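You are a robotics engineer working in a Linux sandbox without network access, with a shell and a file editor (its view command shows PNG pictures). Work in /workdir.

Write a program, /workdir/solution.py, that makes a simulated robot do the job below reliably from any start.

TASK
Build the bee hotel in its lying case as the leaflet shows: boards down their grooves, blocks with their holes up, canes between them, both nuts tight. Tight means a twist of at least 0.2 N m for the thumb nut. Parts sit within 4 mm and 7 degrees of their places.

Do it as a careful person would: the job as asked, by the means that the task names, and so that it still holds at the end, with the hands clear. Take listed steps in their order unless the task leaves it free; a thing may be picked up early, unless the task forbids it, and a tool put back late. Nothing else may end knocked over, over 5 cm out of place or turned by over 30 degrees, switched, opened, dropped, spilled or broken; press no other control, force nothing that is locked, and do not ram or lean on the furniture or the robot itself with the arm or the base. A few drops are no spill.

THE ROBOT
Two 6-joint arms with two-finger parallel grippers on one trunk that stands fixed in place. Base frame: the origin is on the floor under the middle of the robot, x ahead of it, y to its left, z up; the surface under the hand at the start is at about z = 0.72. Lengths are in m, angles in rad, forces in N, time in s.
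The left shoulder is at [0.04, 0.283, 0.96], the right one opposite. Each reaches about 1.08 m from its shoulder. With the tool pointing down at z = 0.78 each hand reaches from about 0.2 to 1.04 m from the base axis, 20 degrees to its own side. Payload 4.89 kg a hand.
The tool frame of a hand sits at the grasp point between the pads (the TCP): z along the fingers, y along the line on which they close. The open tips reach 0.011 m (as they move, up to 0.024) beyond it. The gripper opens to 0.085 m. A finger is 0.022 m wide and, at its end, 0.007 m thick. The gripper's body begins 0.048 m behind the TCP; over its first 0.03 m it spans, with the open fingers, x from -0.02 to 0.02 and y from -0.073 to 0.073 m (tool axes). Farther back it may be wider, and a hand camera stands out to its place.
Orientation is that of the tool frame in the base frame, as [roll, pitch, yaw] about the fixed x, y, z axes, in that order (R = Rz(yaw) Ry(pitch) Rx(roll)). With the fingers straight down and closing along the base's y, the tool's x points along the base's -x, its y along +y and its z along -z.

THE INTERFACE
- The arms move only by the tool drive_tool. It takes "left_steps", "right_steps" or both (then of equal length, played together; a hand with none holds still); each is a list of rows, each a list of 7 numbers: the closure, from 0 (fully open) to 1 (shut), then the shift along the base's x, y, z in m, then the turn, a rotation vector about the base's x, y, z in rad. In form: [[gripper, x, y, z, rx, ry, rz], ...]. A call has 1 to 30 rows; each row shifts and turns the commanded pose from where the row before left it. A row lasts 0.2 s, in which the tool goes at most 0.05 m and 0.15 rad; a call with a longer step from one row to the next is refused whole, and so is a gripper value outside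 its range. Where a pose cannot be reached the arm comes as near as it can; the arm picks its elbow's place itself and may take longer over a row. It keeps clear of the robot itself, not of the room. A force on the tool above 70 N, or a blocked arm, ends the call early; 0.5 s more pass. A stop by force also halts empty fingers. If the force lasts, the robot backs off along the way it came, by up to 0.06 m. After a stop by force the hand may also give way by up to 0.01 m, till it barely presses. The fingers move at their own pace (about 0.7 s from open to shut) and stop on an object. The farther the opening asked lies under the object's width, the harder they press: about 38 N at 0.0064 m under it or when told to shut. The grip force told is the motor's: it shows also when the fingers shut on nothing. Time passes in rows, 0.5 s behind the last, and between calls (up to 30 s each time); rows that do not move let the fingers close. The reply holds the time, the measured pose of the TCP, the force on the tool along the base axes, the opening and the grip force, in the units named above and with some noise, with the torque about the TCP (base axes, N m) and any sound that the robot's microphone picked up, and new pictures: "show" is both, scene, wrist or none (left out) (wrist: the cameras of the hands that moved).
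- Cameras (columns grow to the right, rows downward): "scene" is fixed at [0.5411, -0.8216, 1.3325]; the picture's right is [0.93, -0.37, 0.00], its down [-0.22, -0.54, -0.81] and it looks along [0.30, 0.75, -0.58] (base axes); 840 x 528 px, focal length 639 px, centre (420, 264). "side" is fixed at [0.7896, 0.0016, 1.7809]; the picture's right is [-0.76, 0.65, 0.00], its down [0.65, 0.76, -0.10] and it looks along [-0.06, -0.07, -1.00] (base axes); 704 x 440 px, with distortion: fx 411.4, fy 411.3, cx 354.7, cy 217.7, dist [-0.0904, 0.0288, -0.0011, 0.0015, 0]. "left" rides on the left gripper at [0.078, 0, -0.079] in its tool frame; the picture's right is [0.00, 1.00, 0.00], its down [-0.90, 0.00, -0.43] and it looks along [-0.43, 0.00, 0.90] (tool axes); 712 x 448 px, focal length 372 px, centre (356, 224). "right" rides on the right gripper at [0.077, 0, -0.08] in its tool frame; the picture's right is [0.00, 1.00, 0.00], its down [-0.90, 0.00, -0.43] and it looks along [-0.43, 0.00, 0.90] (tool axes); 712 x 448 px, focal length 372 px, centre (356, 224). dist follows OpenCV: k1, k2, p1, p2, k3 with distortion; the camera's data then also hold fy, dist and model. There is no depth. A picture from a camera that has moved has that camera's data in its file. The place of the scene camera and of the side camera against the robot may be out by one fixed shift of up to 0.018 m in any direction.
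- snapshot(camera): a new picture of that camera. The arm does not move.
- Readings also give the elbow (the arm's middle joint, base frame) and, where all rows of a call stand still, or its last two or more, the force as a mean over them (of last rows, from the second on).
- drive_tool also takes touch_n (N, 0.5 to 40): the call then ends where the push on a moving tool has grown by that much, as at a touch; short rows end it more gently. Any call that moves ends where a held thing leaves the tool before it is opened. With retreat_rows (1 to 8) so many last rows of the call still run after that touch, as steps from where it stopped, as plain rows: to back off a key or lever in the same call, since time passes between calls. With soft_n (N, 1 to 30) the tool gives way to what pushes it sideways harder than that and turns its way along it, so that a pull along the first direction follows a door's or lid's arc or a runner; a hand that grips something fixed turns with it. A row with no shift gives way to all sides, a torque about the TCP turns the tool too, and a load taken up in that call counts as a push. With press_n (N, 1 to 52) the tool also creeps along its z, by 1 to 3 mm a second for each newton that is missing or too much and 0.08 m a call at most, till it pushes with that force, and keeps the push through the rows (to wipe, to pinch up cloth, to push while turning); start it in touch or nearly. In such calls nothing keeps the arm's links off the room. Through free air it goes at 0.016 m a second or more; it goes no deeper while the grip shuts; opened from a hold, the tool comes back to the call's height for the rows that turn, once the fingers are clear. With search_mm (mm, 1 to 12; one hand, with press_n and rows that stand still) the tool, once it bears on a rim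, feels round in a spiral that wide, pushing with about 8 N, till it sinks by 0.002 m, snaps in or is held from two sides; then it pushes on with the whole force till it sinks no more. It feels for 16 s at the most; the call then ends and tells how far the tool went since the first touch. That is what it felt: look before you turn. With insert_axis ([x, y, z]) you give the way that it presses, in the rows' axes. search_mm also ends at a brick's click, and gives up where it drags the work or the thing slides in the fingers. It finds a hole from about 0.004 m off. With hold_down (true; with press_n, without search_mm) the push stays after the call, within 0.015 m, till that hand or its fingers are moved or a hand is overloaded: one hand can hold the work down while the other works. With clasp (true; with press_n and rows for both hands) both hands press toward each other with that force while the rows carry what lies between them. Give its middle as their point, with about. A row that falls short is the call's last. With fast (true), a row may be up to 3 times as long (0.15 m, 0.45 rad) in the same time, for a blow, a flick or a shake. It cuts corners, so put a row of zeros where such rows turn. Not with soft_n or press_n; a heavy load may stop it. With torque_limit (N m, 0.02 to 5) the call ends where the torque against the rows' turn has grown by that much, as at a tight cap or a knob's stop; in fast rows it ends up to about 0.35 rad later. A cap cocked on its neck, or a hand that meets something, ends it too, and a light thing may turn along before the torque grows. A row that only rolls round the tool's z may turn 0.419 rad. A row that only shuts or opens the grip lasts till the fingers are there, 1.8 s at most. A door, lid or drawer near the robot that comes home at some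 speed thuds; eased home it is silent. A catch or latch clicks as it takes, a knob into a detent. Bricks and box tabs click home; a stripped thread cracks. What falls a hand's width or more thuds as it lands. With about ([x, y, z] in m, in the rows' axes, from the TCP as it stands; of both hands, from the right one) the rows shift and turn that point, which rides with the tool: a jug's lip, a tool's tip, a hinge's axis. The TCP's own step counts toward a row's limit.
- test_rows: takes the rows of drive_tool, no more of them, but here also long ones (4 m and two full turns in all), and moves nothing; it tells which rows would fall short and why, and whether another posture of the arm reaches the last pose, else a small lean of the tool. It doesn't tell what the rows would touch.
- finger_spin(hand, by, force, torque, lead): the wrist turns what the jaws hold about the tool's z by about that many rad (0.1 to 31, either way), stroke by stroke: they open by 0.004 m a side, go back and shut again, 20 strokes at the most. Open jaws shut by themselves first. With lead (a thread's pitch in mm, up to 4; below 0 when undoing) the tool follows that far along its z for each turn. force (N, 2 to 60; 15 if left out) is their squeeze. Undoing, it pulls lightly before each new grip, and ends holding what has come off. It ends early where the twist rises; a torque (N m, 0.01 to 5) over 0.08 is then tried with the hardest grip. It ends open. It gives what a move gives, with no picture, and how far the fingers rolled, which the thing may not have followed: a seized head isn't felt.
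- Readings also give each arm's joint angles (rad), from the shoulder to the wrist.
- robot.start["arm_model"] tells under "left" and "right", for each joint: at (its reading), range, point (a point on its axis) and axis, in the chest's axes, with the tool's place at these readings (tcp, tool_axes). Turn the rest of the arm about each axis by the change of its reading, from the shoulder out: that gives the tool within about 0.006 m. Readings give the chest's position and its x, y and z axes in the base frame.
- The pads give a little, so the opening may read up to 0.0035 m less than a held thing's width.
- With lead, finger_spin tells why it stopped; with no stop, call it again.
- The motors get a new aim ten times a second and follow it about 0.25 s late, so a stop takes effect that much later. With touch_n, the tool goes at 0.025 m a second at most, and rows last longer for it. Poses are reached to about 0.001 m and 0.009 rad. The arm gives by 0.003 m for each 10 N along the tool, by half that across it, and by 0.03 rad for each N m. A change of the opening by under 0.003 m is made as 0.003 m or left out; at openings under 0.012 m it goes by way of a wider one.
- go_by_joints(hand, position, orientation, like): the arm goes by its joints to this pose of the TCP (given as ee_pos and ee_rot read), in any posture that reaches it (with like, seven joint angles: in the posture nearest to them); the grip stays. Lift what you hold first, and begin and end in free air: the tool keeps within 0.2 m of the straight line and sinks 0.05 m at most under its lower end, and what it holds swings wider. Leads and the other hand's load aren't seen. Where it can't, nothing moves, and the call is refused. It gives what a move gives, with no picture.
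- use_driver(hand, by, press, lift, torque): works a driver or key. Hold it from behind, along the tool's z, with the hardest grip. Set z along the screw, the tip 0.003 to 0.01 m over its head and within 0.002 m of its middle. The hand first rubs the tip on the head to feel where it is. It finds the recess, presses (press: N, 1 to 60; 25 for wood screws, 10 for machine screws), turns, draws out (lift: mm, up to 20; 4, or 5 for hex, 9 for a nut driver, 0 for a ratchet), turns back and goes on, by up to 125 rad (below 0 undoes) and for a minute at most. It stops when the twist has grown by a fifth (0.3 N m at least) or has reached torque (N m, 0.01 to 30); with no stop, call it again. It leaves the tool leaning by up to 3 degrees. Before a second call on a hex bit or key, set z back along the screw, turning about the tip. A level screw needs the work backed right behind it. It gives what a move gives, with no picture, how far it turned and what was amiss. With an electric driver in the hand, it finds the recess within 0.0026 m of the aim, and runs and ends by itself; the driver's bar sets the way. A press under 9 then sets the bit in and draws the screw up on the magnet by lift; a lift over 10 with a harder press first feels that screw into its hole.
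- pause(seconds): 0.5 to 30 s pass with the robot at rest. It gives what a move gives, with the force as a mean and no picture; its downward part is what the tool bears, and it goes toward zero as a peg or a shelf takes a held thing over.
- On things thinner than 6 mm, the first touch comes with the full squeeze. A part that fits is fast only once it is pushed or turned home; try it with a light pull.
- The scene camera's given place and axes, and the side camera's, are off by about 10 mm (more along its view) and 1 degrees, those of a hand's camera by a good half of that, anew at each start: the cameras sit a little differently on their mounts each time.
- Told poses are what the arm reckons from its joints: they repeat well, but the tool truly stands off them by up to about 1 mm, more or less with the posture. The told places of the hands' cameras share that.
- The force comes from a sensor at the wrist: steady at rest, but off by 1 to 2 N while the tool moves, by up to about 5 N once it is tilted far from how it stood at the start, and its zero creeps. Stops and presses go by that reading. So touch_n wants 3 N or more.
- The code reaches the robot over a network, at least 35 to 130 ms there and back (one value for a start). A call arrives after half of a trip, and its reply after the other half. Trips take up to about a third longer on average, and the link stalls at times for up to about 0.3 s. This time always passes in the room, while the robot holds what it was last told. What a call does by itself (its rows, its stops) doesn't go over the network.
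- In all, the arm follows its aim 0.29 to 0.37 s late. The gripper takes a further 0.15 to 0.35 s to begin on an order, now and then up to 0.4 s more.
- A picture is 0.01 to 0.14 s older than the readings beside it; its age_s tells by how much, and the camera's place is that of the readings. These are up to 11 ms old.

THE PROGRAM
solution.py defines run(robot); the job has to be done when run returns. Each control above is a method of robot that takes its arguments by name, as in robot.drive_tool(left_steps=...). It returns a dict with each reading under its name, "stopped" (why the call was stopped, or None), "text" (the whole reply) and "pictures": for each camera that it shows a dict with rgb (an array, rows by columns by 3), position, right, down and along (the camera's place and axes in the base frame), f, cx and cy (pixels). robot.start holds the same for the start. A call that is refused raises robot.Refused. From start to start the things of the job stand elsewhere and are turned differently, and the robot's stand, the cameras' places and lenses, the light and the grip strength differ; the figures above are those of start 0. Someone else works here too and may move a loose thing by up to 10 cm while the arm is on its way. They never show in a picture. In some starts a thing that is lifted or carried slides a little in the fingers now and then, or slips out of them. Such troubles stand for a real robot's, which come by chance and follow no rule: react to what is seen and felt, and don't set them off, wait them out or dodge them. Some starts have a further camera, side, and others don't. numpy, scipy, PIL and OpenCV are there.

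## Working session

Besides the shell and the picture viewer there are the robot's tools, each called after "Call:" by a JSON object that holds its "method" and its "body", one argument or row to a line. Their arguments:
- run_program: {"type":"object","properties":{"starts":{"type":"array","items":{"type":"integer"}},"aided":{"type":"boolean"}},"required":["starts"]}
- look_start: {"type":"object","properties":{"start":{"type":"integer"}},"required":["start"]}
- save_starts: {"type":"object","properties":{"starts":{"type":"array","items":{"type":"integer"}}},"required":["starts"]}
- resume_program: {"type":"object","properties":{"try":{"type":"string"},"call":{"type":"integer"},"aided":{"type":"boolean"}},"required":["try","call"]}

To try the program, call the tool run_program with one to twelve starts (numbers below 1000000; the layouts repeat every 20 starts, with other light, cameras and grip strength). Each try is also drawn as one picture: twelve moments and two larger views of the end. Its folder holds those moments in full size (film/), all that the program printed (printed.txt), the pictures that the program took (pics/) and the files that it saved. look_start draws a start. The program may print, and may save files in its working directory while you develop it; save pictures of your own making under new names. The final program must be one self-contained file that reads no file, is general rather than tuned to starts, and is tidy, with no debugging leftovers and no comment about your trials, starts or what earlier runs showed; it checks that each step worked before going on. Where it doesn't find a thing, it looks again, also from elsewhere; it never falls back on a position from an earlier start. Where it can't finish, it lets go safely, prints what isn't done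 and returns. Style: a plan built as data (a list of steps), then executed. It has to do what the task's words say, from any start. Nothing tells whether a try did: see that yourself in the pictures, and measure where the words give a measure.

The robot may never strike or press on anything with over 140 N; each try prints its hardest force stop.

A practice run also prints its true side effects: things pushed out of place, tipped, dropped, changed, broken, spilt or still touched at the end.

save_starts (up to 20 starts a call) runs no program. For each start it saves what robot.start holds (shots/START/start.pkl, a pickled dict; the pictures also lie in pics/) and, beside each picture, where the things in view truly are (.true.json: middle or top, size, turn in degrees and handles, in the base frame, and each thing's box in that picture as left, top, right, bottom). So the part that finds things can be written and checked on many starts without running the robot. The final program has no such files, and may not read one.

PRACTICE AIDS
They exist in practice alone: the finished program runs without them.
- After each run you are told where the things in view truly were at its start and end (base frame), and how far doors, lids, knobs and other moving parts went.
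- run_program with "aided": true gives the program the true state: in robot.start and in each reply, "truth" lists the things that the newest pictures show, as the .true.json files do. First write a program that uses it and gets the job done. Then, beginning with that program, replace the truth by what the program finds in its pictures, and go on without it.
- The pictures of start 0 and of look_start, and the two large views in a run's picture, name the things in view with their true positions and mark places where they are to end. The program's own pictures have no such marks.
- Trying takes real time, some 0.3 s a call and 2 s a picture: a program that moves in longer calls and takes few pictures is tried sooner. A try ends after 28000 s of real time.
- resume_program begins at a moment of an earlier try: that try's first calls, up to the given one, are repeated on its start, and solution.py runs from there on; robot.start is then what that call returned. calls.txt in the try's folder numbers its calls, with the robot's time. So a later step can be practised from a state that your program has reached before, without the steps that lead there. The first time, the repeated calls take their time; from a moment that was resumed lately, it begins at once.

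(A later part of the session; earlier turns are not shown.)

Call:
{"method": "run_program", "body": {
  "starts": [248,249,250,251,252,253,254,255,256,257,258,259]
}}

```text
start 248: the program ran to its end; ended at 1172 s after 463 calls; force stops 0; side effects: none; picture: runs/024_start248/film.png
truly, at the start (base frame, m): hotel case middle [0.769, -0.076, 0.754], turned -83.0 degrees; grooved shelf middle [0.863, 0.187, 0.75], turned -89.0 degrees; divider middle [0.814, 0.247, 0.75], turned -89.0 degrees; divider middle [0.816, 0.127, 0.75], turned -89.0 degrees; timber block middle [0.824, -0.249, 0.752], turned -90.0 degrees; timber block middle [0.856, -0.344, 0.752], turned 165.0 degrees; clay block middle [0.958, -0.235, 0.752], turned -89.0 degrees; clay block middle [0.951, -0.323, 0.752], turned -66.0 degrees; bamboo cane middle [0.609, 0.078, 0.753], turned -28.0 degrees; bamboo cane middle [0.679, 0.105, 0.753], turned 20.0 degrees; bamboo cane middle [0.749, 0.141, 0.753], turned -120.0 degrees; bamboo cane middle [0.676, 0.16, 0.753], turned 15.0 degrees; bamboo cane middle [0.611, 0.237, 0.753], turned -125.0 degrees; bamboo cane middle [0.761, 0.219, 0.753], turned -55.0 degrees; yellow gable middle [0.722, -0.317, 0.733], turned -100.0 degrees; thumb nut middle [0.688, 0.297, 0.732], turned -136.0 degrees
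truly, at the end (base frame, m): hotel case middle [0.768, -0.075, 0.754], turned -84.0 degrees; grooved shelf middle [0.764, -0.076, 0.753], turned -84.0 degrees; divider middle [0.714, -0.051, 0.753], turned -174.0 degrees; divider middle [0.721, -0.111, 0.753], turned 6.0 degrees; timber block middle [0.692, -0.024, 0.76], turned -84.0 degrees; timber block middle [0.745, -0.138, 0.76], turned 96.0 degrees; clay block middle [0.705, -0.142, 0.76], turned -84.0 degrees; clay block middle [0.731, -0.02, 0.76], turned -84.0 degrees; bamboo cane middle [0.719, -0.093, 0.761], turned -35.0 degrees; bamboo cane middle [0.717, -0.068, 0.761], turned -2.0 degrees; bamboo cane middle [0.746, -0.09, 0.761], turned -171.0 degrees; bamboo cane middle [0.693, -0.096, 0.761], turned -7.0 degrees; bamboo cane middle [0.691, -0.07, 0.761], turned 168.0 degrees; bamboo cane middle [0.743, -0.064, 0.761], turned -108.0 degrees; yellow gable middle [0.811, -0.071, 0.783], turned -84.0 degrees; thumb nut middle [0.783, -0.031, 0.79], turned 173.0 degrees
upper clay block: the clay block is not between the fingers
The bee hotel is built.
troubles [165] built 16

start 249: the program ran to its end; ended at 1121 s after 451 calls; force stops 0; side effects: none; picture: runs/024_start249/film.png
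truly, at the start (base frame, m): hotel case middle [0.754, -0.165, 0.754], turned -100.0 degrees; grooved shelf middle [0.913, 0.1, 0.75], turned -101.0 degrees; divider middle [0.877, 0.168, 0.75], turned -101.0 degrees; divider middle [0.854, 0.05, 0.75], turned -101.0 degrees; timber block middle [0.766, -0.352, 0.752], turned -63.0 degrees; timber block middle [0.799, -0.46, 0.752], turned -95.0 degrees; clay block middle [0.914, -0.31, 0.752], turned -79.0 degrees; clay block middle [0.918, -0.428, 0.752], turned -107.0 degrees; bamboo cane middle [0.598, -0.011, 0.753], turned 135.0 degrees; bamboo cane middle [0.736, 0.012, 0.753], turned -83.0 degrees; bamboo cane middle [0.656, 0.059, 0.753], turned -87.0 degrees; bamboo cane middle [0.707, 0.058, 0.753], turned -111.0 degrees; bamboo cane middle [0.657, 0.016, 0.753], turned -91.0 degrees; bamboo cane middle [0.762, 0.074, 0.753], turned 87.0 degrees; yellow gable middle [0.69, -0.49, 0.733], turned -107.0 degrees; thumb nut middle [0.695, 0.248, 0.732], turned -59.0 degrees
truly, at the end (base frame, m): hotel case middle [0.753, -0.164, 0.754], turned -100.0 degrees; grooved shelf middle [0.749, -0.163, 0.753], turned -100.0 degrees; divider middle [0.709, -0.126, 0.753], turned 171.0 degrees; divider middle [0.7, -0.186, 0.753], turned -10.0 degrees; timber block middle [0.695, -0.094, 0.76], turned -99.0 degrees; timber block middle [0.714, -0.218, 0.76], turned -100.0 degrees; clay block middle [0.734, -0.1, 0.76], turned -100.0 degrees; clay block middle [0.675, -0.211, 0.76], turned -99.0 degrees; bamboo cane middle [0.702, -0.169, 0.761], turned 133.0 degrees; bamboo cane middle [0.706, -0.143, 0.761], turned -112.0 degrees; bamboo cane middle [0.676, -0.164, 0.761], turned -84.0 degrees; bamboo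 cane middle [0.733, -0.147, 0.761], turned -164.0 degrees; bamboo cane middle [0.728, -0.174, 0.761], turned -57.0 degrees; bamboo cane middle [0.681, -0.139, 0.761], turned 110.0 degrees; yellow gable middle [0.797, -0.173, 0.783], turned -100.0 degrees; thumb nut middle [0.767, -0.209, 0.79], turned -65.0 degrees
The bee hotel is built.
troubles None built 16

start 250: the program ran to its end; ended at 1156 s after 450 calls; force stops 0; side effects: none; picture: runs/024_start250/film.png
truly, at the start (base frame, m): hotel case middle [0.718, -0.067, 0.754], turned -87.0 degrees; grooved shelf middle [0.897, 0.203, 0.75], turned -91.0 degrees; divider middle [0.85, 0.264, 0.75], turned -91.0 degrees; divider middle [0.848, 0.144, 0.75], turned -91.0 degrees; timber block middle [0.815, -0.256, 0.752], turned -73.0 degrees; timber block middle [0.817, -0.334, 0.752], turned -84.0 degrees; clay block middle [0.888, -0.255, 0.752], turned -91.0 degrees; clay block middle [0.875, -0.366, 0.752], turned -94.0 degrees; bamboo cane middle [0.687, 0.093, 0.753], turned -4.0 degrees; bamboo cane middle [0.878, 0.042, 0.753], turned -81.0 degrees; bamboo cane middle [0.633, 0.167, 0.753], turned -114.0 degrees; bamboo cane middle [0.768, 0.124, 0.753], turned -90.0 degrees; bamboo cane middle [0.725, 0.236, 0.753], turned -99.0 degrees; bamboo cane middle [0.781, 0.254, 0.753], turned -59.0 degrees; yellow gable middle [0.653, -0.318, 0.733], turned 29.0 degrees; thumb nut middle [0.853, 0.38, 0.732], turned 51.0 degrees
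truly, at the end (base frame, m): hotel case middle [0.718, -0.067, 0.754], turned -88.0 degrees; grooved shelf middle [0.714, -0.068, 0.753], turned -88.0 degrees; divider middle [0.668, -0.039, 0.753], turned 2.0 degrees; divider middle [0.671, -0.1, 0.753], turned 2.0 degrees; timber block middle [0.646, -0.011, 0.76], turned -88.0 degrees; timber block middle [0.691, -0.128, 0.76], turned -88.0 degrees; clay block middle [0.686, -0.009, 0.76], turned -87.0 degrees; clay block middle [0.652, -0.13, 0.76], turned -88.0 degrees; bamboo cane middle [0.669, -0.057, 0.761], turned -31.0 degrees; bamboo cane middle [0.669, -0.082, 0.761], turned -82.0 degrees; bamboo cane middle [0.642, -0.083, 0.761], turned -178.0 degrees; bamboo cane middle [0.695, -0.08, 0.761], turned -146.0 degrees; bamboo cane middle [0.695, -0.056, 0.761], turned -151.0 degrees; bamboo cane middle [0.642, -0.057, 0.761], turned -133.0 degrees; yellow gable middle [0.761, -0.066, 0.783], turned -88.0 degrees; thumb nut middle [0.741, -0.109, 0.79], turned -51.0 degrees
lower timber block: the timber block is not between the fingers
The bee hotel is built.
troubles [116] built 16

start 251: the program ran to its end; ended at 1055 s after 418 calls; force stops 0; side effects: none; picture: runs/024_start251/film.png
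truly, at the start (base frame, m): hotel case middle [0.782, -0.06, 0.754], turned -102.0 degrees; grooved shelf middle [0.92, 0.203, 0.75], turned -89.0 degrees; divider middle [0.871, 0.262, 0.75], turned -89.0 degrees; divider middle [0.873, 0.142, 0.75], turned -89.0 degrees; timber block middle [0.782, -0.252, 0.752], turned -87.0 degrees; timber block middle [0.808, -0.323, 0.752], turned -78.0 degrees; clay block middle [0.909, -0.239, 0.752], turned -92.0 degrees; clay block middle [0.872, -0.313, 0.752], turned -98.0 degrees; bamboo cane middle [0.622, 0.035, 0.753], turned -92.0 degrees; bamboo cane middle [0.75, 0.12, 0.753], turned -107.0 degrees; bamboo cane middle [0.669, 0.158, 0.753], turned -82.0 degrees; bamboo cane middle [0.826, 0.149, 0.753], turned -64.0 degrees; bamboo cane middle [0.768, 0.2, 0.753], turned -108.0 degrees; bamboo cane middle [0.822, 0.207, 0.753], turned -109.0 degrees; yellow gable middle [0.575, -0.224, 0.733], turned -113.0 degrees; thumb nut middle [0.741, 0.324, 0.732], turned -60.0 degrees
truly, at the end (base frame, m): hotel case middle [0.782, -0.061, 0.754], turned -102.0 degrees; grooved shelf middle [0.778, -0.06, 0.753], turned -102.0 degrees; divider middle [0.74, -0.021, 0.753], turned -12.0 degrees; divider middle [0.727, -0.08, 0.753], turned -12.0 degrees; timber block middle [0.727, 0.012, 0.76], turned -102.0 degrees; timber block middle [0.74, -0.113, 0.76], turned -102.0 degrees; clay block middle [0.765, 0.003, 0.76], turned -102.0 degrees; clay block middle [0.702, -0.105, 0.76], turned -102.0 degrees; bamboo cane middle [0.731, -0.063, 0.761], turned -95.0 degrees; bamboo cane middle [0.735, -0.038, 0.761], turned -114.0 degrees; bamboo cane middle [0.705, -0.057, 0.761], turned -57.0 degrees; bamboo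 cane middle [0.757, -0.068, 0.761], turned -144.0 degrees; bamboo cane middle [0.762, -0.043, 0.761], turned -167.0 degrees; bamboo cane middle [0.711, -0.032, 0.761], turned 164.0 degrees; yellow gable middle [0.824, -0.071, 0.783], turned -102.0 degrees; thumb nut middle [0.811, -0.024, 0.79], turned -121.0 degrees
The bee hotel is built.
troubles None built 16

start 252: the program ran to its end; ended at 1142 s after 453 calls; force stops 0; side effects: none; picture: runs/024_start252/film.png
truly, at the start (base frame, m): hotel case middle [0.689, -0.131, 0.754], turned -91.0 degrees; grooved shelf middle [0.836, 0.156, 0.75], turned -99.0 degrees; divider middle [0.798, 0.223, 0.75], turned -99.0 degrees; divider middle [0.779, 0.105, 0.75], turned -99.0 degrees; timber block middle [0.761, -0.31, 0.752], turned -56.0 degrees; timber block middle [0.759, -0.42, 0.752], turned 44.0 degrees; clay block middle [0.86, -0.312, 0.752], turned -90.0 degrees; clay block middle [0.844, -0.385, 0.752], turned -110.0 degrees; bamboo cane middle [0.658, 0.028, 0.753], turned -91.0 degrees; bamboo cane middle [0.629, 0.084, 0.753], turned -77.0 degrees; bamboo cane middle [0.588, 0.133, 0.753], turned -138.0 degrees; bamboo cane middle [0.682, 0.136, 0.753], turned -95.0 degrees; bamboo cane middle [0.584, 0.23, 0.753], turned -87.0 degrees; bamboo cane middle [0.699, 0.207, 0.753], turned -123.0 degrees; yellow gable middle [0.542, -0.377, 0.733], turned -92.0 degrees; thumb nut middle [0.657, 0.354, 0.732], turned -147.0 degrees
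truly, at the end (base frame, m): hotel case middle [0.689, -0.129, 0.754], turned -97.0 degrees; grooved shelf middle [0.684, -0.128, 0.753], turned -96.0 degrees; divider middle [0.643, -0.094, 0.753], turned 174.0 degrees; divider middle [0.637, -0.154, 0.753], turned 174.0 degrees; timber block middle [0.626, -0.063, 0.76], turned -96.0 degrees; timber block middle [0.653, -0.185, 0.76], turned 83.0 degrees; clay block middle [0.664, -0.067, 0.76], turned -96.0 degrees; clay block middle [0.613, -0.181, 0.76], turned -97.0 degrees; bamboo cane middle [0.638, -0.137, 0.761], turned -116.0 degrees; bamboo cane middle [0.64, -0.111, 0.761], turned -123.0 degrees; bamboo cane middle [0.663, -0.139, 0.761], turned 158.0 degrees; bamboo cane middle [0.612, -0.132, 0.761], turned -170.0 degrees; bamboo cane middle [0.614, -0.108, 0.761], turned -167.0 degrees; bamboo cane middle [0.666, -0.113, 0.761], turned 171.0 degrees; yellow gable middle [0.731, -0.134, 0.783], turned -97.0 degrees; thumb nut middle [0.704, -0.174, 0.79], turned 70.0 degrees
The bee hotel is built.
troubles None built 16

start 253: the program ran to its end; ended at 1247 s after 499 calls; force stops 0; side effects: none; picture: runs/024_start253/film.png
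truly, at the start (base frame, m): hotel case middle [0.849, -0.105, 0.754], turned -77.0 degrees; grooved shelf middle [0.948, 0.17, 0.75], turned -101.0 degrees; divider middle [0.912, 0.237, 0.75], turned -101.0 degrees; divider middle [0.89, 0.119, 0.75], turned -101.0 degrees; timber block middle [0.847, -0.283, 0.752], turned -90.0 degrees; timber block middle [0.792, -0.394, 0.752], turned -93.0 degrees; clay block middle [0.921, -0.307, 0.752], turned -91.0 degrees; clay block middle [0.98, -0.328, 0.752], turned -79.0 degrees; bamboo cane middle [0.675, 0.065, 0.753], turned -90.0 degrees; bamboo cane middle [0.745, 0.089, 0.753], turned 59.0 degrees; bamboo cane middle [0.643, 0.108, 0.753], turned -79.0 degrees; bamboo cane middle [0.799, 0.065, 0.753], turned 135.0 degrees; bamboo cane middle [0.804, 0.141, 0.753], turned 97.0 degrees; bamboo cane middle [0.761, 0.236, 0.753], turned 155.0 degrees; yellow gable middle [0.926, -0.512, 0.733], turned -157.0 degrees; thumb nut middle [0.781, 0.314, 0.732], turned -122.0 degrees
truly, at the end (base frame, m): hotel case middle [0.843, -0.103, 0.754], turned -76.0 degrees; grooved shelf middle [0.839, -0.104, 0.753], turned -77.0 degrees; divider middle [0.788, -0.086, 0.753], turned 13.0 degrees; divider middle [0.802, -0.144, 0.753], turned 14.0 degrees; timber block middle [0.762, -0.062, 0.76], turned -76.0 degrees; timber block middle [0.828, -0.168, 0.76], turned -77.0 degrees; clay block middle [0.8, -0.053, 0.76], turned -76.0 degrees; clay block middle [0.789, -0.177, 0.76], turned -77.0 degrees; bamboo cane middle [0.798, -0.127, 0.761], turned -110.0 degrees; bamboo cane middle [0.772, -0.133, 0.761], turned -30.0 degrees; bamboo cane middle [0.817, -0.096, 0.761], turned -114.0 degrees; bamboo cane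 middle [0.823, -0.12, 0.761], turned 56.0 degrees; bamboo cane middle [0.791, -0.102, 0.761], turned 113.0 degrees; bamboo cane middle [0.765, -0.109, 0.761], turned 99.0 degrees; yellow gable middle [0.884, -0.094, 0.783], turned -76.0 degrees; thumb nut middle [0.873, -0.139, 0.79], turned 167.0 degrees
lower timber block: the timber block is not between the fingers
lower clay block: the fingers do not get down around the clay block
The bee hotel is built.
troubles [139, 219] built 16

start 254: the program ran to its end; ended at 1249 s after 523 calls; force stops 0; side effects: none; picture: runs/024_start254/film.png
truly, at the start (base frame, m): hotel case middle [0.768, -0.175, 0.754], turned -179.0 degrees; grooved shelf middle [0.939, 0.109, 0.75], turned -88.0 degrees; divider middle [0.889, 0.167, 0.75], turned -88.0 degrees; divider middle [0.892, 0.047, 0.75], turned -88.0 degrees; timber block middle [0.841, -0.364, 0.752], turned -100.0 degrees; timber block middle [0.855, -0.469, 0.752], turned -87.0 degrees; clay block middle [0.925, -0.326, 0.752], turned -90.0 degrees; clay block middle [0.946, -0.4, 0.752], turned -90.0 degrees; bamboo cane middle [0.71, -0.028, 0.753], turned -58.0 degrees; bamboo cane middle [0.76, 0.045, 0.753], turned -95.0 degrees; bamboo cane middle [0.705, 0.11, 0.753], turned -120.0 degrees; bamboo cane middle [0.811, -0.017, 0.753], turned -95.0 degrees; bamboo cane middle [0.653, 0.073, 0.753], turned -80.0 degrees; bamboo cane middle [0.828, 0.141, 0.753], turned 68.0 degrees; yellow gable middle [0.651, -0.383, 0.733], turned 127.0 degrees; thumb nut middle [0.758, 0.26, 0.732], turned -91.0 degrees
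truly, at the end (base frame, m): hotel case middle [0.751, -0.147, 0.754], turned -165.0 degrees; grooved shelf middle [0.75, -0.143, 0.753], turned -165.0 degrees; divider middle [0.768, -0.092, 0.753], turned 105.0 degrees; divider middle [0.709, -0.107, 0.753], turned 104.0 degrees; timber block middle [0.792, -0.064, 0.76], turned 15.0 degrees; timber block middle [0.686, -0.133, 0.76], turned -166.0 degrees; clay block middle [0.802, -0.102, 0.76], turned -165.0 degrees; clay block middle [0.676, -0.095, 0.76], turned 15.0 degrees; bamboo cane middle [0.725, -0.103, 0.761], turned -20.0 degrees; bamboo cane middle [0.752, -0.097, 0.761], turned -156.0 degrees; bamboo cane middle [0.719, -0.076, 0.761], turned -140.0 degrees; bamboo cane middle [0.744, -0.07, 0.761], turned -166.0 degrees; bamboo cane middle [0.732, -0.128, 0.761], turned -96.0 degrees; bamboo cane middle [0.757, -0.121, 0.761], turned 79.0 degrees; yellow gable middle [0.762, -0.19, 0.783], turned -165.0 degrees; thumb nut middle [0.716, -0.178, 0.79], turned -118.0 degrees
left divider: the left divider does not go in
right nut: the nut is not between the fingers
The bee hotel is built.
troubles [131, 489] built 16

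start 255: the program ran to its end; ended at 1115 s after 463 calls; force stops 0; side effects: none; picture: runs/024_start255/film.png
truly, at the start (base frame, m): hotel case middle [0.724, -0.136, 0.754], turned 87.0 degrees; grooved shelf middle [0.881, 0.117, 0.75], turned -87.0 degrees; divider middle [0.83, 0.175, 0.75], turned -87.0 degrees; divider middle [0.835, 0.055, 0.75], turned -87.0 degrees; timber block middle [0.874, -0.224, 0.752], turned -88.0 degrees; timber block middle [0.755, -0.376, 0.752], turned -117.0 degrees; clay block middle [0.873, -0.308, 0.752], turned 9.0 degrees; clay block middle [0.953, -0.385, 0.752], turned -125.0 degrees; bamboo cane middle [0.712, 0.086, 0.753], turned -73.0 degrees; bamboo cane middle [0.765, 0.094, 0.753], turned -82.0 degrees; bamboo cane middle [0.655, 0.137, 0.753], turned -125.0 degrees; bamboo cane middle [0.724, 0.027, 0.753], turned -121.0 degrees; bamboo cane middle [0.698, 0.225, 0.753], turned -54.0 degrees; bamboo cane middle [0.753, 0.2, 0.753], turned -89.0 degrees; yellow gable middle [0.52, -0.297, 0.733], turned 63.0 degrees; thumb nut middle [0.83, 0.272, 0.732], turned -82.0 degrees
truly, at the end (base frame, m): hotel case middle [0.724, -0.137, 0.754], turned 85.0 degrees; grooved shelf middle [0.728, -0.137, 0.753], turned 85.0 degrees; divider middle [0.775, -0.111, 0.753], turned -5.0 degrees; divider middle [0.771, -0.171, 0.753], turned -5.0 degrees; timber block middle [0.788, -0.202, 0.76], turned -95.0 degrees; timber block middle [0.759, -0.079, 0.76], turned -95.0 degrees; clay block middle [0.749, -0.198, 0.76], turned 86.0 degrees; clay block middle [0.798, -0.083, 0.76], turned -95.0 degrees; bamboo cane middle [0.773, -0.153, 0.761], turned -105.0 degrees; bamboo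 cane middle [0.801, -0.131, 0.761], turned -37.0 degrees; bamboo cane middle [0.798, -0.155, 0.761], turned -107.0 degrees; bamboo cane middle [0.776, -0.127, 0.761], turned -138.0 degrees; bamboo cane middle [0.746, -0.152, 0.761], turned -118.0 degrees; bamboo cane middle [0.748, -0.126, 0.761], turned -154.0 degrees; yellow gable middle [0.681, -0.133, 0.783], turned 85.0 degrees; thumb nut middle [0.699, -0.177, 0.79], turned -143.0 degrees
The bee hotel is built.
troubles None built 16

start 256: the program ran to its end; ended at 1063 s after 425 calls; force stops 0; side effects: none; picture: runs/024_start256/film.png
truly, at the start (base frame, m): hotel case middle [0.778, -0.044, 0.754], turned -97.0 degrees; grooved shelf middle [0.936, 0.223, 0.75], turned -95.0 degrees; divider middle [0.893, 0.287, 0.75], turned -95.0 degrees; divider middle [0.884, 0.168, 0.75], turned -95.0 degrees; timber block middle [0.769, -0.264, 0.752], turned -97.0 degrees; timber block middle [0.719, -0.36, 0.752], turned -110.0 degrees; clay block middle [0.878, -0.247, 0.752], turned 3.0 degrees; clay block middle [0.888, -0.335, 0.752], turned -93.0 degrees; bamboo cane middle [0.643, 0.135, 0.753], turned 176.0 degrees; bamboo cane middle [0.692, 0.115, 0.753], turned 103.0 degrees; bamboo cane middle [0.797, 0.135, 0.753], turned -88.0 degrees; bamboo cane middle [0.7, 0.177, 0.753], turned -89.0 degrees; bamboo cane middle [0.591, 0.173, 0.753], turned -119.0 degrees; bamboo cane middle [0.651, 0.213, 0.753], turned -160.0 degrees; yellow gable middle [0.915, -0.472, 0.733], turned -75.0 degrees; thumb nut middle [0.811, 0.317, 0.732], turned 135.0 degrees
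truly, at the end (base frame, m): hotel case middle [0.777, -0.041, 0.754], turned -103.0 degrees; grooved shelf middle [0.773, -0.04, 0.753], turned -103.0 degrees; divider middle [0.735, 0.0, 0.753], turned 167.0 degrees; divider middle [0.722, -0.059, 0.753], turned -13.0 degrees; timber block middle [0.722, 0.032, 0.76], turned -103.0 degrees; timber block middle [0.734, -0.092, 0.76], turned -103.0 degrees; clay block middle [0.76, 0.024, 0.76], turned 77.0 degrees; clay block middle [0.697, -0.084, 0.76], turned -103.0 degrees; bamboo cane middle [0.751, -0.049, 0.761], turned -142.0 degrees; bamboo cane middle [0.726, -0.042, 0.761], turned 98.0 degrees; bamboo cane middle [0.731, -0.017, 0.761], turned -84.0 degrees; bamboo cane middle [0.756, -0.023, 0.761], turned -150.0 degrees; bamboo cane middle [0.7, -0.036, 0.761], turned 161.0 degrees; bamboo cane middle [0.705, -0.011, 0.761], turned 124.0 degrees; yellow gable middle [0.819, -0.051, 0.783], turned -103.0 degrees; thumb nut middle [0.807, -0.005, 0.79], turned 72.0 degrees
The bee hotel is built.
troubles None built 16

start 257: the program ran to its end; ended at 1099 s after 443 calls; force stops 0; side effects: none; picture: runs/024_start257/film.png
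truly, at the start (base frame, m): hotel case middle [0.817, -0.162, 0.754], turned -95.0 degrees; grooved shelf middle [0.88, 0.106, 0.75], turned -91.0 degrees; divider middle [0.833, 0.166, 0.75], turned -91.0 degrees; divider middle [0.831, 0.046, 0.75], turned -91.0 degrees; timber block middle [0.715, -0.333, 0.752], turned -63.0 degrees; timber block middle [0.752, -0.461, 0.752], turned 37.0 degrees; clay block middle [0.91, -0.347, 0.752], turned 124.0 degrees; clay block middle [0.907, -0.427, 0.752], turned -102.0 degrees; bamboo cane middle [0.659, 0.001, 0.753], turned -113.0 degrees; bamboo cane middle [0.723, 0.045, 0.753], turned -99.0 degrees; bamboo cane middle [0.589, 0.078, 0.753], turned -103.0 degrees; bamboo cane middle [0.782, -0.006, 0.753], turned -53.0 degrees; bamboo cane middle [0.682, 0.156, 0.753], turned -68.0 degrees; bamboo cane middle [0.66, 0.092, 0.753], turned -82.0 degrees; yellow gable middle [0.636, -0.161, 0.733], turned 92.0 degrees; thumb nut middle [0.831, 0.258, 0.732], turned -115.0 degrees
truly, at the end (base frame, m): hotel case middle [0.816, -0.163, 0.754], turned -95.0 degrees; grooved shelf middle [0.812, -0.162, 0.753], turned -94.0 degrees; divider middle [0.769, -0.129, 0.753], turned -4.0 degrees; divider middle [0.765, -0.188, 0.753], turned 176.0 degrees; timber block middle [0.752, -0.097, 0.76], turned -94.0 degrees; timber block middle [0.782, -0.219, 0.76], turned 85.0 degrees; clay block middle [0.791, -0.101, 0.76], turned 85.0 degrees; clay block middle [0.742, -0.217, 0.76], turned -95.0 degrees; bamboo cane middle [0.767, -0.146, 0.761], turned -139.0 degrees; bamboo cane middle [0.792, -0.173, 0.761], turned -49.0 degrees; bamboo cane middle [0.739, -0.169, 0.761], turned -67.0 degrees; bamboo cane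 middle [0.766, -0.171, 0.761], turned -60.0 degrees; bamboo cane middle [0.741, -0.144, 0.761], turned -48.0 degrees; bamboo cane middle [0.793, -0.148, 0.761], turned -40.0 degrees; yellow gable middle [0.859, -0.166, 0.783], turned -95.0 degrees; thumb nut middle [0.833, -0.206, 0.79], turned -101.0 degrees
The bee hotel is built.
troubles None built 16

start 258: the program ran to its end; ended at 1059 s after 422 calls; force stops 0; side effects: none; picture: runs/024_start258/film.png
truly, at the start (base frame, m): hotel case middle [0.689, -0.054, 0.754], turned -97.0 degrees; grooved shelf middle [0.84, 0.23, 0.75], turned -93.0 degrees; divider middle [0.796, 0.293, 0.75], turned -93.0 degrees; divider middle [0.789, 0.173, 0.75], turned -93.0 degrees; timber block middle [0.732, -0.247, 0.752], turned -89.0 degrees; timber block middle [0.733, -0.33, 0.752], turned -57.0 degrees; clay block middle [0.841, -0.258, 0.752], turned -110.0 degrees; clay block middle [0.825, -0.371, 0.752], turned 86.0 degrees; bamboo cane middle [0.662, 0.129, 0.753], turned 80.0 degrees; bamboo cane middle [0.842, 0.033, 0.753], turned -118.0 degrees; bamboo cane middle [0.587, 0.153, 0.753], turned -122.0 degrees; bamboo cane middle [0.718, 0.149, 0.753], turned -127.0 degrees; bamboo cane middle [0.67, 0.19, 0.753], turned -82.0 degrees; bamboo cane middle [0.683, 0.244, 0.753], turned -99.0 degrees; yellow gable middle [0.504, -0.322, 0.733], turned 93.0 degrees; thumb nut middle [0.657, 0.303, 0.732], turned 115.0 degrees
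truly, at the end (base frame, m): hotel case middle [0.687, -0.053, 0.754], turned -101.0 degrees; grooved shelf middle [0.683, -0.053, 0.753], turned -101.0 degrees; divider middle [0.643, -0.015, 0.753], turned 169.0 degrees; divider middle [0.633, -0.074, 0.753], turned -11.0 degrees; timber block middle [0.647, -0.107, 0.76], turned -101.0 degrees; timber block middle [0.629, 0.018, 0.76], turned -100.0 degrees; clay block middle [0.667, 0.011, 0.76], turned -100.0 degrees; clay block middle [0.608, -0.099, 0.76], turned 79.0 degrees; bamboo cane middle [0.639, -0.032, 0.761], turned 82.0 degrees; bamboo cane middle [0.634, -0.057, 0.761], turned -143.0 degrees; bamboo cane middle [0.609, -0.051, 0.761], turned 168.0 degrees; bamboo cane middle [0.661, -0.061, 0.761], turned -98.0 degrees; bamboo cane middle [0.665, -0.036, 0.761], turned -145.0 degrees; bamboo cane middle [0.613, -0.027, 0.761], turned 140.0 degrees; yellow gable middle [0.728, -0.06, 0.783], turned -101.0 degrees; thumb nut middle [0.715, -0.016, 0.79], turned 46.0 degrees
The bee hotel is built.
troubles None built 16

start 259: the program ran to its end; ended at 1186 s after 483 calls; force stops 0; side effects: none; picture: runs/024_start259/film.png
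truly, at the start (base frame, m): hotel case middle [0.734, -0.158, 0.754], turned -90.0 degrees; grooved shelf middle [0.824, 0.087, 0.75], turned -84.0 degrees; divider middle [0.77, 0.142, 0.75], turned -84.0 degrees; divider middle [0.782, 0.022, 0.75], turned -84.0 degrees; timber block middle [0.705, -0.322, 0.752], turned -101.0 degrees; timber block middle [0.764, -0.441, 0.752], turned -76.0 degrees; clay block middle [0.838, -0.339, 0.752], turned -29.0 degrees; clay block middle [0.846, -0.459, 0.752], turned -120.0 degrees; bamboo cane middle [0.598, -0.065, 0.753], turned -59.0 degrees; bamboo cane middle [0.638, 0.018, 0.753], turned -115.0 degrees; bamboo cane middle [0.708, 0.0, 0.753], turned -103.0 degrees; bamboo cane middle [0.611, 0.083, 0.753], turned -115.0 degrees; bamboo cane middle [0.664, 0.106, 0.753], turned -120.0 degrees; bamboo cane middle [0.711, 0.166, 0.753], turned -109.0 degrees; yellow gable middle [0.499, -0.322, 0.733], turned 92.0 degrees; thumb nut middle [0.813, 0.265, 0.732], turned -59.0 degrees
truly, at the end (base frame, m): hotel case middle [0.734, -0.158, 0.754], turned -90.0 degrees; grooved shelf middle [0.73, -0.157, 0.753], turned -90.0 degrees; divider middle [0.684, -0.128, 0.753], turned 0.0 degrees; divider middle [0.684, -0.188, 0.753], turned -180.0 degrees; timber block middle [0.664, -0.098, 0.76], turned -90.0 degrees; timber block middle [0.704, -0.217, 0.76], turned -90.0 degrees; clay block middle [0.704, -0.098, 0.76], turned -88.0 degrees; clay block middle [0.664, -0.217, 0.76], turned -90.0 degrees; bamboo cane middle [0.685, -0.171, 0.761], turned -67.0 degrees; bamboo cane middle [0.711, -0.17, 0.761], turned -174.0 degrees; bamboo cane middle [0.685, -0.145, 0.761], turned -125.0 degrees; bamboo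 cane middle [0.658, -0.171, 0.761], turned -175.0 degrees; bamboo cane middle [0.71, -0.144, 0.761], turned -162.0 degrees; bamboo cane middle [0.658, -0.145, 0.761], turned -174.0 degrees; yellow gable middle [0.777, -0.158, 0.783], turned -90.0 degrees; thumb nut middle [0.755, -0.2, 0.79], turned -16.0 degrees
upper clay block: the clay block is not between the fingers
lower clay block: the clay block slipped from the fingers
The bee hotel is built.
troubles [166, 206] built 16
```

```bash
cd /workdir/dev && ./lg 024 254 43 160 215 | cut -c1-215 | sed -n 1,140p
```

```text
[43 117.0] l n13 (935.6 133.5 849.1) e (-1.7 1.4 -1.1) (-1 -4 -2) F (0.1 -0.3 -0.9) Mz -0.02 g41.6/0 
[44 117.0] track shelf True q0.91 (939.1 107.8 725.0)(0 0 -1540)
[45 120.3] l n12 to10 (936.6 132.2 803.7) e (-1.8 0.2 0.5) (-1 -4 -0) F (0.4 0.2 -0.8) Mz -0.01 g27.5/0 
[46 122.7] l n8 to5 (938.7 132.1 775.3) e (0.3 0.1 0.1) (-1 -4 -0) F (0.1 0.1 -0.8) Mz -0.01 g27.5/0 
[47 122.7] track shelf True q0.82 (938.9 107.9 725.0)(0 0 -1541)
[48 125.2] l n8 (936.3 132.4 775.1) e (-1.8 0.4 -0.1) (-1 -4 1) F (0.7 0.4 -0.6) Mz -0.02 g27.5/0 
[49 125.2] track shelf True q0.80 (938.8 108.0 725.0)(0 0 -1542)
[50 126.8] l n1 (936.5 132.4 775.1) e (-1.3 0.2 0.1) (-1 -6 1) F (1.0 0.6 -0.8) Mz 0.00 g12.0/20 
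[52 128.4] l n4 (936.2 132.3 804.5) e (-1.8 0.1 -0.5) (-0 -4 1) F (0.1 -0.2 -1.3) Mz -0.03 g12.0/20 part (-172.9 -191.7 34.4)(2 4 1585) 
[53 129.5] l n2 (935.6 132.3 850.2) e (-1.6 -0.0 -0.3) (-1 2 1) F (0.4 -0.1 -2.2) Mz -0.03 g12.0/20 part (-172.0 -191.7 80.1)(-2 -0 1585) 
[54 133.4] l n15 (477.1 12.9 850.7) e (-1.7 0.6 0.6) (1 -1 2) F (0.6 0.5 -0.5) Mz -0.01 g12.0/19 part (267.4 -91.4 80.6)(1 2 2605) 
[56 137.5] l n15 to5 (478.2 13.2 782.3) e (-0.6 1.0 -0.1) (-2 -1 2) F (0.3 0.3 -0.3) Mz 0.01 g12.0/20 part (266.4 -91.5 11.9)(2 -3 2604) 
[57 140.8] l n16 to3 (478.7 12.8 770.3) e (-0.1 0.6 5.9) (-4 -3 1) F (0.7 0.2 -0.3) Mz 0.01 g12.0/19 part (265.8 -91.0 0.0)(6 -4 2603) @13 TOUCH
[58 142.1] l n1 (478.7 12.8 770.3) e (0.0 0.0 0.0) (0 0 0) F (0.3 0.4 -0.5) Mz 0.01 g18.4/0 
[59 143.6] l n4 (478.6 12.9 799.8) e (-0.1 0.1 -0.5) (-0 -0 0) F (-0.3 0.6 -0.7) Mz -0.02 g18.4/0 
[60 144.5] l n1 (478.4 13.1 829.6) e (-0.3 0.3 -0.4) (-0 -0 0) F (0.6 1.0 -1.0) Mz -0.05 g18.4/0 
[60 144.5] set_down done None
[61 146.6] l n7 (400.0 199.9 1000.2) e (0.0 -0.1 0.2) (2 6 -4) F (-0.1 0.1 -0.6) Mz -0.01 g18.4/0 
[62 152.0] r n23 (518.6 -10.3 852.1) e (1.3 -0.3 0.3) (3 2 2) F (0.6 -0.2 0.4) Mz 0.03 g41.9/0 
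[63 152.0] track shelf True q0.88 (498.8 1.3 720.0)(0 0 -521)
[64 155.6] r n13 to10 (517.3 -9.9 800.3) e (1.1 -1.3 0.5) (3 2 -1) F (0.2 0.0 0.3) Mz 0.03 g28.0/0 
[65 157.9] r n8 to5 (515.8 -9.5 771.4) e (-0.4 -0.9 -0.4) (3 2 -1) F (-0.2 0.1 0.2) Mz 0.03 g28.0/0 
[66 157.9] track shelf True q0.85 (498.5 1.2 720.0)(0 0 -520)
[67 159.5] r n1 (515.8 -9.5 771.4) e (1.0 -1.1 0.3) (3 2 -1) F (-0.1 0.2 0.4) Mz 0.04 g12.0/23 
[69 161.1] r n4 (516.0 -9.4 801.4) e (1.2 -1.0 0.2) (3 2 -3) F (0.0 0.1 -0.5) Mz 0.01 g12.0/22 part (267.4 -91.4 30.0)(1 2 2602) 
[70 162.2] r n2 (516.1 -9.1 852.1) e (1.3 -0.7 0.2) (-4 1 -2) F (0.1 0.0 -0.4) Mz 0.01 g12.0/23 part (267.2 -91.4 80.6)(4 -6 2603) 
[70 162.2] fetch ==== shelf: right lean 0
[71 167.5] r n23 (749.8 -172.8 858.2) e (1.6 -1.0 0.8) (-4 -0 2) F (0.1 0.1 -0.1) Mz 0.02 g12.0/22 part (-1.6 86.2 86.8)(4 0 2) 
[72 167.5] see_case case q0.92 (766.2 -86.0 720.1)(0 0 -3125) hand q0.85 (1.1 0.0 -0.3)(0 4 0) part (-1.2 86.7 86.7)(5 -2 -0)
[73 169.5] r n3 (748.6 -171.3 842.5) e (-0.1 0.0 -0.1) (-4 1 1) F (0.0 -0.1 -0.4) Mz 0.03 g12.0/22 part (0.1 85.2 70.9)(4 -1 1) 
[74 171.6] r n7 (748.7 -171.8 836.8) e (0.0 -0.5 0.2) (-4 1 1) F (0.1 0.3 -0.5) Mz 0.03 g12.0/22 part (0.0 85.7 65.2)(4 -1 1) 
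[75 171.6] see_case case q0.93 (766.2 -86.0 720.2)(0 0 -3125) hand q0.84 (1.1 -0.0 -0.2)(0 5 -0) part (-0.1 85.6 65.1)(5 -2 -0)
[76 174.5] r n8 to5 (749.4 -170.6 825.7) e (0.7 0.7 -0.1) (-4 2 1) F (0.0 0.2 -0.1) Mz 0.03 g12.0/22 part (-0.6 84.5 53.9)(4 -2 1) 
[77 177.4] r n11 to10 (748.7 -170.6 784.0) e (0.0 0.7 0.2) (-4 2 1) F (0.1 -0.1 0.4) Mz 0.02 g12.0/22 part (0.1 84.5 12.2)(4 -2 1) 
[78 179.1] r n5 to5 (749.1 -170.7 779.3) e (0.4 0.6 2.5) (-4 2 1) F (-1.2 -0.4 5.0) Mz 0.01 g12.0/22 part (-0.3 84.6 7.5)(4 -2 1) 
[79 180.8] r n1 (749.0 -170.7 779.3) e (0.3 0.6 2.5) (-4 2 1) F (0.4 0.3 0.4) Mz 0.02 g18.4/0 
[80 182.3] r n4 (748.5 -170.6 806.5) e (-0.2 0.7 -0.3) (-4 2 1) F (0.0 0.0 -0.2) Mz 0.01 g18.4/0 
[81 183.2] r n1 (748.7 -170.6 827.7) e (0.0 0.7 0.0) (-4 -0 1) F (0.1 -0.3 -0.1) Mz 0.01 g18.4/0 
[82 184.3] r n2 (748.7 -170.5 827.7) e (0.0 0.8 0.0) (-4 2 1) F (0.2 -0.2 -0.2) Mz 0.00 g18.4/0 
[83 184.3] see_case case q0.92 (766.1 -85.7 720.4)(0 -0 -3125)
[83 184.3] height_of shelf 0.3
[84 186.0] r n1 (748.7 -170.6 827.8) e (0.0 0.0 -0.2) (5 -0 1) F (0.2 -0.2 -0.2) Mz -0.01 g24.3/0 
[85 186.9] r n1 (748.9 -170.7 830.4) e (0.2 -0.1 -0.2) (5 -0 1) F (-0.5 0.1 0.1) Mz 0.01 g24.3/0 
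[86 190.4] r n12 (449.8 -449.7 999.1) e (-0.2 0.3 -0.9) (-2 0 -1) F (-0.1 0.4 -0.4) Mz 0.02 g24.3/0 
[87 194.3] l n16 (889.9 162.5 852.0) e (-0.2 0.0 0.5) (7 2 1) F (-0.2 0.5 -0.1) Mz -0.02 g38.4/0 
[88 194.3] track divider True q0.90 (889.7 166.1 725.0)(0 0 -1535)
[89 197.7] l n12 to10 (889.8 161.5 803.1) e (-0.1 -0.7 -0.9) (-2 2 -3) F (0.6 -0.2 0.1) Mz -0.01 g24.3/0 
[90 200.0] l n8 to5 (889.5 162.7 776.9) e (-0.4 0.5 0.9) (-2 2 -3) F (0.4 0.1 0.2) Mz 0.00 g24.3/0 
[91 200.0] track divider True q0.88 (889.4 166.3 725.0)(0 0 -1540)
[92 202.3] l n7 (888.5 163.0 775.6) e (-1.0 0.6 -0.4) (-2 2 2) F (0.1 0.4 0.1) Mz 0.01 g24.3/0 
[93 202.3] track divider True q0.84 (889.7 166.4 725.0)(0 0 -1538)
[94 204.0] l n1 (888.4 163.0 775.6) e (-1.5 0.4 0.3) (-4 -6 1) F (0.0 0.0 -0.6) Mz 0.00 g8.0/25 
[95 205.5] l n4 (888.4 163.0 805.8) e (-1.5 0.4 0.5) (-4 -6 1) F (0.3 0.3 -1.1) Mz -0.04 g8.0/25 part (-126.6 -250.1 34.8)(4 4 1586) 
[96 206.6] l n2 (888.5 163.1 851.3) e (-1.4 0.5 0.6) (-4 -6 1) F (0.2 0.1 -1.1) Mz -0.02 g8.0/25 part (-126.7 -250.2 80.3)(4 4 1586) 
[96 206.6] fetch ==== left divider: left lean 5
[97 209.5] l n11 (795.3 -128.6 857.4) e (-1.5 -0.2 -0.0) (-10 -2 -0) F (0.2 0.6 -0.5) Mz -0.02 g8.0/24 part (-28.6 40.5 86.3)(9 -7 1571) 
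[98 209.5] see_case case q0.93 (768.1 -86.7 719.8)(0 0 -3126) hand q0.89 (-0.5 0.3 -0.4)(0 -3 -0) part (-28.4 40.3 86.8)(14 -8 1570)
[99 211.3] l n3 (796.3 -128.6 841.7) e (-2.1 0.9 0.3) (-9 -3 -0) F (0.3 0.1 -0.3) Mz 0.00 g8.0/25 part (-28.1 39.3 71.3)(10 -5 1571) 
[100 213.4] l n7 (796.6 -128.6 835.7) e (-1.8 0.9 0.3) (-9 -3 -0) F (-0.1 0.0 -0.3) Mz 0.00 g8.0/25 part (-28.4 39.3 65.3)(10 -5 1571) 
[101 213.4] see_case case q0.91 (768.1 -86.6 720.0)(0 0 -3126) hand q0.86 (-0.6 0.3 -0.3)(0 -5 -0) part (-29.6 40.1 65.1)(10 -1 1570)
[102 216.1] l n8 to5 (797.5 -127.9 825.6) e (-1.0 1.4 0.9) (-6 -5 -1) F (0.5 -0.5 2.4) Mz -0.01 g8.0/25 part (-29.3 38.7 54.9)(9 -1 1570) 
[103 218.2] l n11 to10 (796.7 -129.0 810.4) e (-1.8 0.3 27.7) (-10 -4 1) F (0.5 -2.1 0.9) Mz 0.01 g8.0/25 part (-28.3 40.0 39.7)(11 -6 1572) @8 TOUCH
[104 220.1] l n6 (797.5 -128.2 844.1) e (0.8 0.8 -0.6) (-0 -0 0) F (0.2 0.3 -0.9) Mz -0.03 g8.0/25 part (-29.2 39.2 73.4)(11 -6 1572) 
[105 221.0] l n1 (798.5 -128.5 841.4) e (-0.0 0.8 -0.3) (0 4 -0) F (0.4 0.2 -0.8) Mz -0.01 g8.0/25 part (-29.8 39.0 70.7)(-3 -3 1571) 
[106 223.2] l n7 (799.4 -128.5 835.4) e (0.9 0.8 -0.3) (0 4 -0) F (0.1 0.4 0.1) Mz 0.01 g8.0/25 part (-30.7 39.0 64.7)(-3 -3 1571) 
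[107 223.2] see_case case q0.63 (768.0 -83.5 719.7)(0 0 -3119) hand q0.49 (-0.6 0.3 -0.3)(0 -5 -0) part (-31.7 42.9 65.0)(-4 1 1563)
[108 225.8] l n9 to5 (797.6 -125.8 832.1) e (-1.1 0.2 7.7) (0 4 -8) F (0.2 0.2 -0.7) Mz -0.01 g8.0/25 part (-28.8 39.6 61.7)(-3 -3 1563) @7 TOUCH
[109 227.1] l n3 (797.7 -124.8 844.2) e (0.1 1.0 -0.2) (-0 0 0) F (-0.1 0.1 -0.9) Mz -0.02 g8.0/25 part (-28.9 38.6 73.8)(-3 -3 1563) 
[110 228.0] l n1 (798.9 -126.4 841.4) e (0.2 0.9 0.0) (0 4 2) F (-0.5 -0.3 -1.0) Mz 0.01 g8.0/25 part (-30.0 40.2 71.0)(-3 -3 1573) 
[111 230.1] l n7 (798.3 -126.1 836.6) e (-0.4 1.2 1.2) (3 4 1) F (-0.4 2.7 2.2) Mz -0.01 g8.0/25 part (-29.4 39.7 66.2)(-6 -0 1572) 
[112 230.1] see_case case q0.90 (767.7 -81.9 719.8)(0 1 -3108) hand q0.50 (-0.6 0.3 -0.3)(0 -5 -0) part (-30.5 41.9 65.8)(-6 4 1560)
[113 233.2] l n9 to5 (798.1 -126.9 829.0) e (-0.9 -1.5 4.5) (3 -4 9) F (0.5 0.0 0.6) Mz -0.02 g8.0/25 part (-29.3 42.5 58.5)(1 5 1579) @9 TOUCH
[114 234.5] l n3 (798.2 -125.8 844.5) e (0.1 1.1 0.0) (-0 -0 -0) F (0.2 0.2 -1.4) Mz -0.01 g8.0/25 part (-29.4 41.4 74.0)(1 5 1579) 
[115 235.4] l n1 (799.1 -121.8 841.8) e (0.2 1.0 0.3) (3 6 -1) F (-0.1 -0.2 -0.6) Mz -0.01 g8.0/25 part (-30.0 37.4 71.3)(-7 -2 1570) 
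[116 237.5] l n7 (799.1 -121.9 836.1) e (0.2 0.9 0.6) (3 4 -1) F (0.4 0.2 -0.4) Mz -0.01 g8.0/25 part (-30.1 37.5 65.6)(-6 -0 1570) 
[117 237.5] see_case case q0.92 (767.8 -81.7 719.9)(0 1 -3107) hand q0.51 (-6.7 0.4 15.8)(0 185 -0) part (-31.2 35.9 51.3)(-156 152 1563)
[118 241.6] l n14 to5 (797.4 -112.0 839.7) e (-1.1 0.4 1.3) (1 4 -3) F (0.7 -1.1 1.6) Mz -0.04 g8.0/25 part (-28.6 38.0 55.3)(-4 -2 1568) 
[119 243.2] l n11 to10 (798.1 -112.6 831.5) e (-0.5 1.1 35.1) (-0 2 -4) F (1.8 -0.9 0.0) Mz -0.08 g8.0/25 part (-29.4 38.7 47.1)(-1 -1 1566) @5 TOUCH
[120 244.9] l n5 (797.0 -112.3 858.5) e (-1.1 0.3 0.1) (1 2 1) F (0.3 0.0 -1.7) Mz -0.05 g8.0/25 part (-28.2 38.3 74.1)(-4 -2 1568) 
[121 245.8] l n1 (799.2 -112.6 855.0) e (-0.7 1.1 -0.4) (1 6 -3) F (0.0 0.1 -0.7) Mz -0.03 g8.0/25 part (-30.3 38.6 70.6)(-5 -4 1567) 
[122 248.0] l n7 (799.2 -112.7 849.8) e (-0.7 1.0 0.4) (1 4 -3) F (0.6 0.0 -0.2) Mz -0.02 g8.0/25 part (-30.4 38.8 65.4)(-4 -2 1568) 
[123 248.0] see_case case q0.93 (767.4 -76.9 719.9)(0 0 -3069) hand q0.39 (-6.7 0.4 15.8)(0 185 -0) part (-30.0 45.5 65.3)(-5 1 1529)
[124 254.2] l n10 to5 (799.4 -106.9 838.3) e (-1.3 0.7 -0.1) (-0 6 1) F (0.5 -0.7 -0.9) Mz -0.04 g8.0/25 part (-29.7 39.0 53.9)(-4 -4 1571) 
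[125 256.4] l n11 to10 (799.8 -107.9 822.2) e (0.4 -0.2 25.8) (-4 0 0) F (0.1 -0.4 0.1) Mz -0.02 g8.0/24 part (-30.4 40.3 37.9)(2 -4 1571) @8 TOUCH
[126 258.5] l n7 (799.0 -106.8 858.1) e (-0.8 1.1 -0.2) (-0 -0 -0) F (0.5 -0.1 -1.6) Mz -0.06 g8.0/25 part (-29.6 39.1 73.8)(2 -4 1571) 
[127 259.4] l n1 (797.6 -106.7 855.3) e (-0.5 1.1 -0.1) (5 -1 1) F (0.6 -0.7 -0.8) Mz -0.04 g8.0/25 part (-28.4 38.4 70.9)(-3 5 1571) 
[128 261.3] l n6 (797.9 -106.5 849.5) e (-0.2 1.3 0.1) (5 -1 1) F (0.4 -0.2 -0.8) Mz 0.00 g8.0/25 part (-28.7 38.2 65.1)(-3 5 1571) 
[129 261.3] see_case case q0.93 (767.1 -70.8 720.0)(0 0 -3031) hand q0.52 (3.6 -0.2 4.8)(0 142 -0) part (-27.8 35.2 72.8)(30 -25 1533)
[130 268.3] l n14 to5 (799.0 -113.2 830.2) e (-1.9 0.4 -0.3) (-5 0 1) F (0.5 0.6 -0.7) Mz -0.04 g8.0/25 part (-26.8 39.5 53.6)(4 -5 1572) 
[131 269.9] l n11 to10 (799.7 -113.4 822.0) e (-2.5 0.0 33.5) (-5 -2 2) F (1.0 0.1 0.9) Mz -0.04 g8.0/25 part (-27.6 39.8 45.4)(5 -3 1573) @6 TOUCH
[131 269.9] TROUBLE insert the left divider does not go in
[132 271.4] l n4 (799.3 -113.3 851.8) e (-0.4 0.1 -0.2) (-0 2 -1) F (0.5 -0.2 -1.1) Mz -0.06 g8.0/25 part (-27.1 39.7 75.2)(4 -5 1572) 
[133 272.4] l n1 (799.3 -113.4 857.0) e (-0.4 0.0 0.2) (-0 2 -1) F (0.4 0.0 -1.4) Mz -0.05 g8.0/25 part (-27.1 39.8 80.4)(4 -5 1572) 
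[134 275.6] l n12 (535.6 27.2 856.7) e (-0.0 0.2 0.1) (-4 3 3) F (0.9 1.0 -0.4) Mz -0.04 g8.3/25 part (224.8 -126.4 80.2)(-4 -7 2510) 
[136 279.7] l n15 to5 (527.3 31.0 793.3) e (-0.6 -0.4 1.6) (-7 4 2) F (-0.5 1.9 3.0) Mz -0.02 g8.3/25 part (225.4 -125.7 13.6)(-3 -11 2510) 
[137 281.3] l n16 to3 (526.9 31.1 790.1) e (-1.0 -0.3 16.4) (-6 6 2) F (0.9 0.9 1.0) Mz -0.02 g8.3/24 part (225.9 -125.9 10.4)(-6 -10 2510) @5 TOUCH
[138 283.0] l n1 (526.9 31.1 790.1) e (0.0 0.0 0.0) (0 0 0) F (0.7 0.6 0.4) Mz -0.01 g14.1/0 
[139 284.5] l n4 (527.6 31.1 820.0) e (0.7 0.0 -0.1) (-0 -0 -2) F (0.6 0.5 -0.8) Mz -0.03 g14.1/0 
[140 285.4] l n1 (527.7 31.1 829.8) e (0.8 0.0 -0.2) (-0 -0 -2) F (0.3 1.0 -0.8) Mz -0.05 g14.1/0 
[140 285.4] set_down done None
[141 286.8] l n1 (527.7 31.1 829.9) e (0.8 0.0 -0.1) (-0 -0 -2) F (0.5 1.2 -0.6) Mz -0.06 g20.0/0 
[142 289.1] l n7 (400.1 200.1 999.7) e (0.1 0.1 -0.3) (-1 -3 -6) F (0.3 0.1 -0.2) Mz -0.01 g20.0/0 
[143 293.0] r n16 (535.4 27.0 850.6) e (0.2 0.0 -1.2) (-3 2 2) F (0.3 0.1 0.4) Mz 0.02 g38.4/0 
[144 293.0] track divider True q0.71 (531.9 33.8 720.0)(0 0 -497)
[145 296.6] r n13 to10 (537.7 31.5 800.3) e (0.6 0.5 0.5) (-4 4 2) F (0.0 -0.1 0.3) Mz 0.03 g24.3/0 
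[146 298.9] r n8 to5 (537.1 31.4 771.5) e (-0.0 0.4 -0.3) (-4 4 2) F (0.6 -0.2 0.6) Mz 0.04 g24.3/0 
[147 298.9] track divider True q0.88 (536.5 31.2 720.0)(0 0 -498)
[148 301.6] r n9 (542.5 29.0 771.6) e (0.7 0.7 -0.2) (-4 4 2) F (0.1 0.1 0.6) Mz 0.03 g24.3/0 
[149 301.6] track divider True q0.87 (536.6 31.1 720.0)(0 0 -498)
[150 303.2] r n1 (542.5 29.0 771.7) e (0.4 0.5 -0.1) (-4 4 2) F (0.4 0.3 0.6) Mz 0.02 g8.0/25 
[151 304.7] r n4 (542.2 28.9 801.1) e (0.1 0.4 -0.7) (-4 4 2) F (0.0 0.1 -0.1) Mz 0.00 g8.0/25 part (217.8 -127.2 29.4)(-2 -8 2535) 
[152 305.8] r n2 (542.2 28.7 851.2) e (0.1 0.2 -0.7) (-4 4 2) F (0.6 0.3 -0.3) Mz 0.00 g8.0/24 part (217.8 -127.1 79.5)(-2 -8 2535) 
[152 305.8] fetch ==== left divider: right lean 0
[153 310.5] r n20 (800.6 -100.7 856.5) e (-0.0 0.3 -1.2) (-2 -1 -1) F (-0.2 0.3 0.4) Mz 0.00 g8.0/25 part (-30.0 39.6 84.8)(2 2 -1572) 
[154 310.5] see_case case q0.87 (733.4 -59.2 719.7)(1 -0 -2888) hand q0.81 (0.6 -0.2 -0.4)(0 -1 -0) part (-54.0 62.5 85.4)(2 7 -1715)
[155 317.7] r n7 (771.1 -84.6 842.3) e (0.5 -0.7 0.2) (-3 -2 1) F (0.3 -0.3 0.1) Mz 0.00 g8.0/25 part (-30.3 40.8 71.2)(1 3 -1570) 
[156 319.6] r n6 (770.9 -84.6 836.0) e (0.3 -0.7 -0.1) (-3 -2 1) F (0.3 0.2 0.0) Mz 0.03 g8.0/25 part (-30.1 40.7 64.9)(1 3 -1570) 
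[157 319.6] see_case case q0.92 (733.5 -59.2 719.7)(1 -0 -2888) hand q0.84 (0.2 -0.1 0.2)(0 -10 -0) part (-30.2 38.9 64.3)(-6 1 -1571)
[158 322.3] r n8 to5 (771.1 -85.5 825.9) e (0.3 -1.2 0.2) (6 1 -1) F (-0.2 0.1 0.7) Mz 0.03 g8.0/25 part (-30.0 40.7 54.2)(-6 -4 -1571) 
[159 325.2] r n11 to10 (770.4 -85.3 783.6) e (-0.4 -1.0 -0.1) (6 2 1) F (0.0 0.3 0.1) Mz 0.03 g8.0/25 part (-29.4 40.4 11.9)(-5 -5 -1569) 
[160 327.1] r n5 to5 (770.4 -85.5 779.6) e (-0.4 -1.2 2.9) (6 1 1) F (0.4 0.2 0.8) Mz 0.02 g8.0/25 part (-29.4 40.6 7.9)(-6 -4 -1569) @5 TOUCH
```

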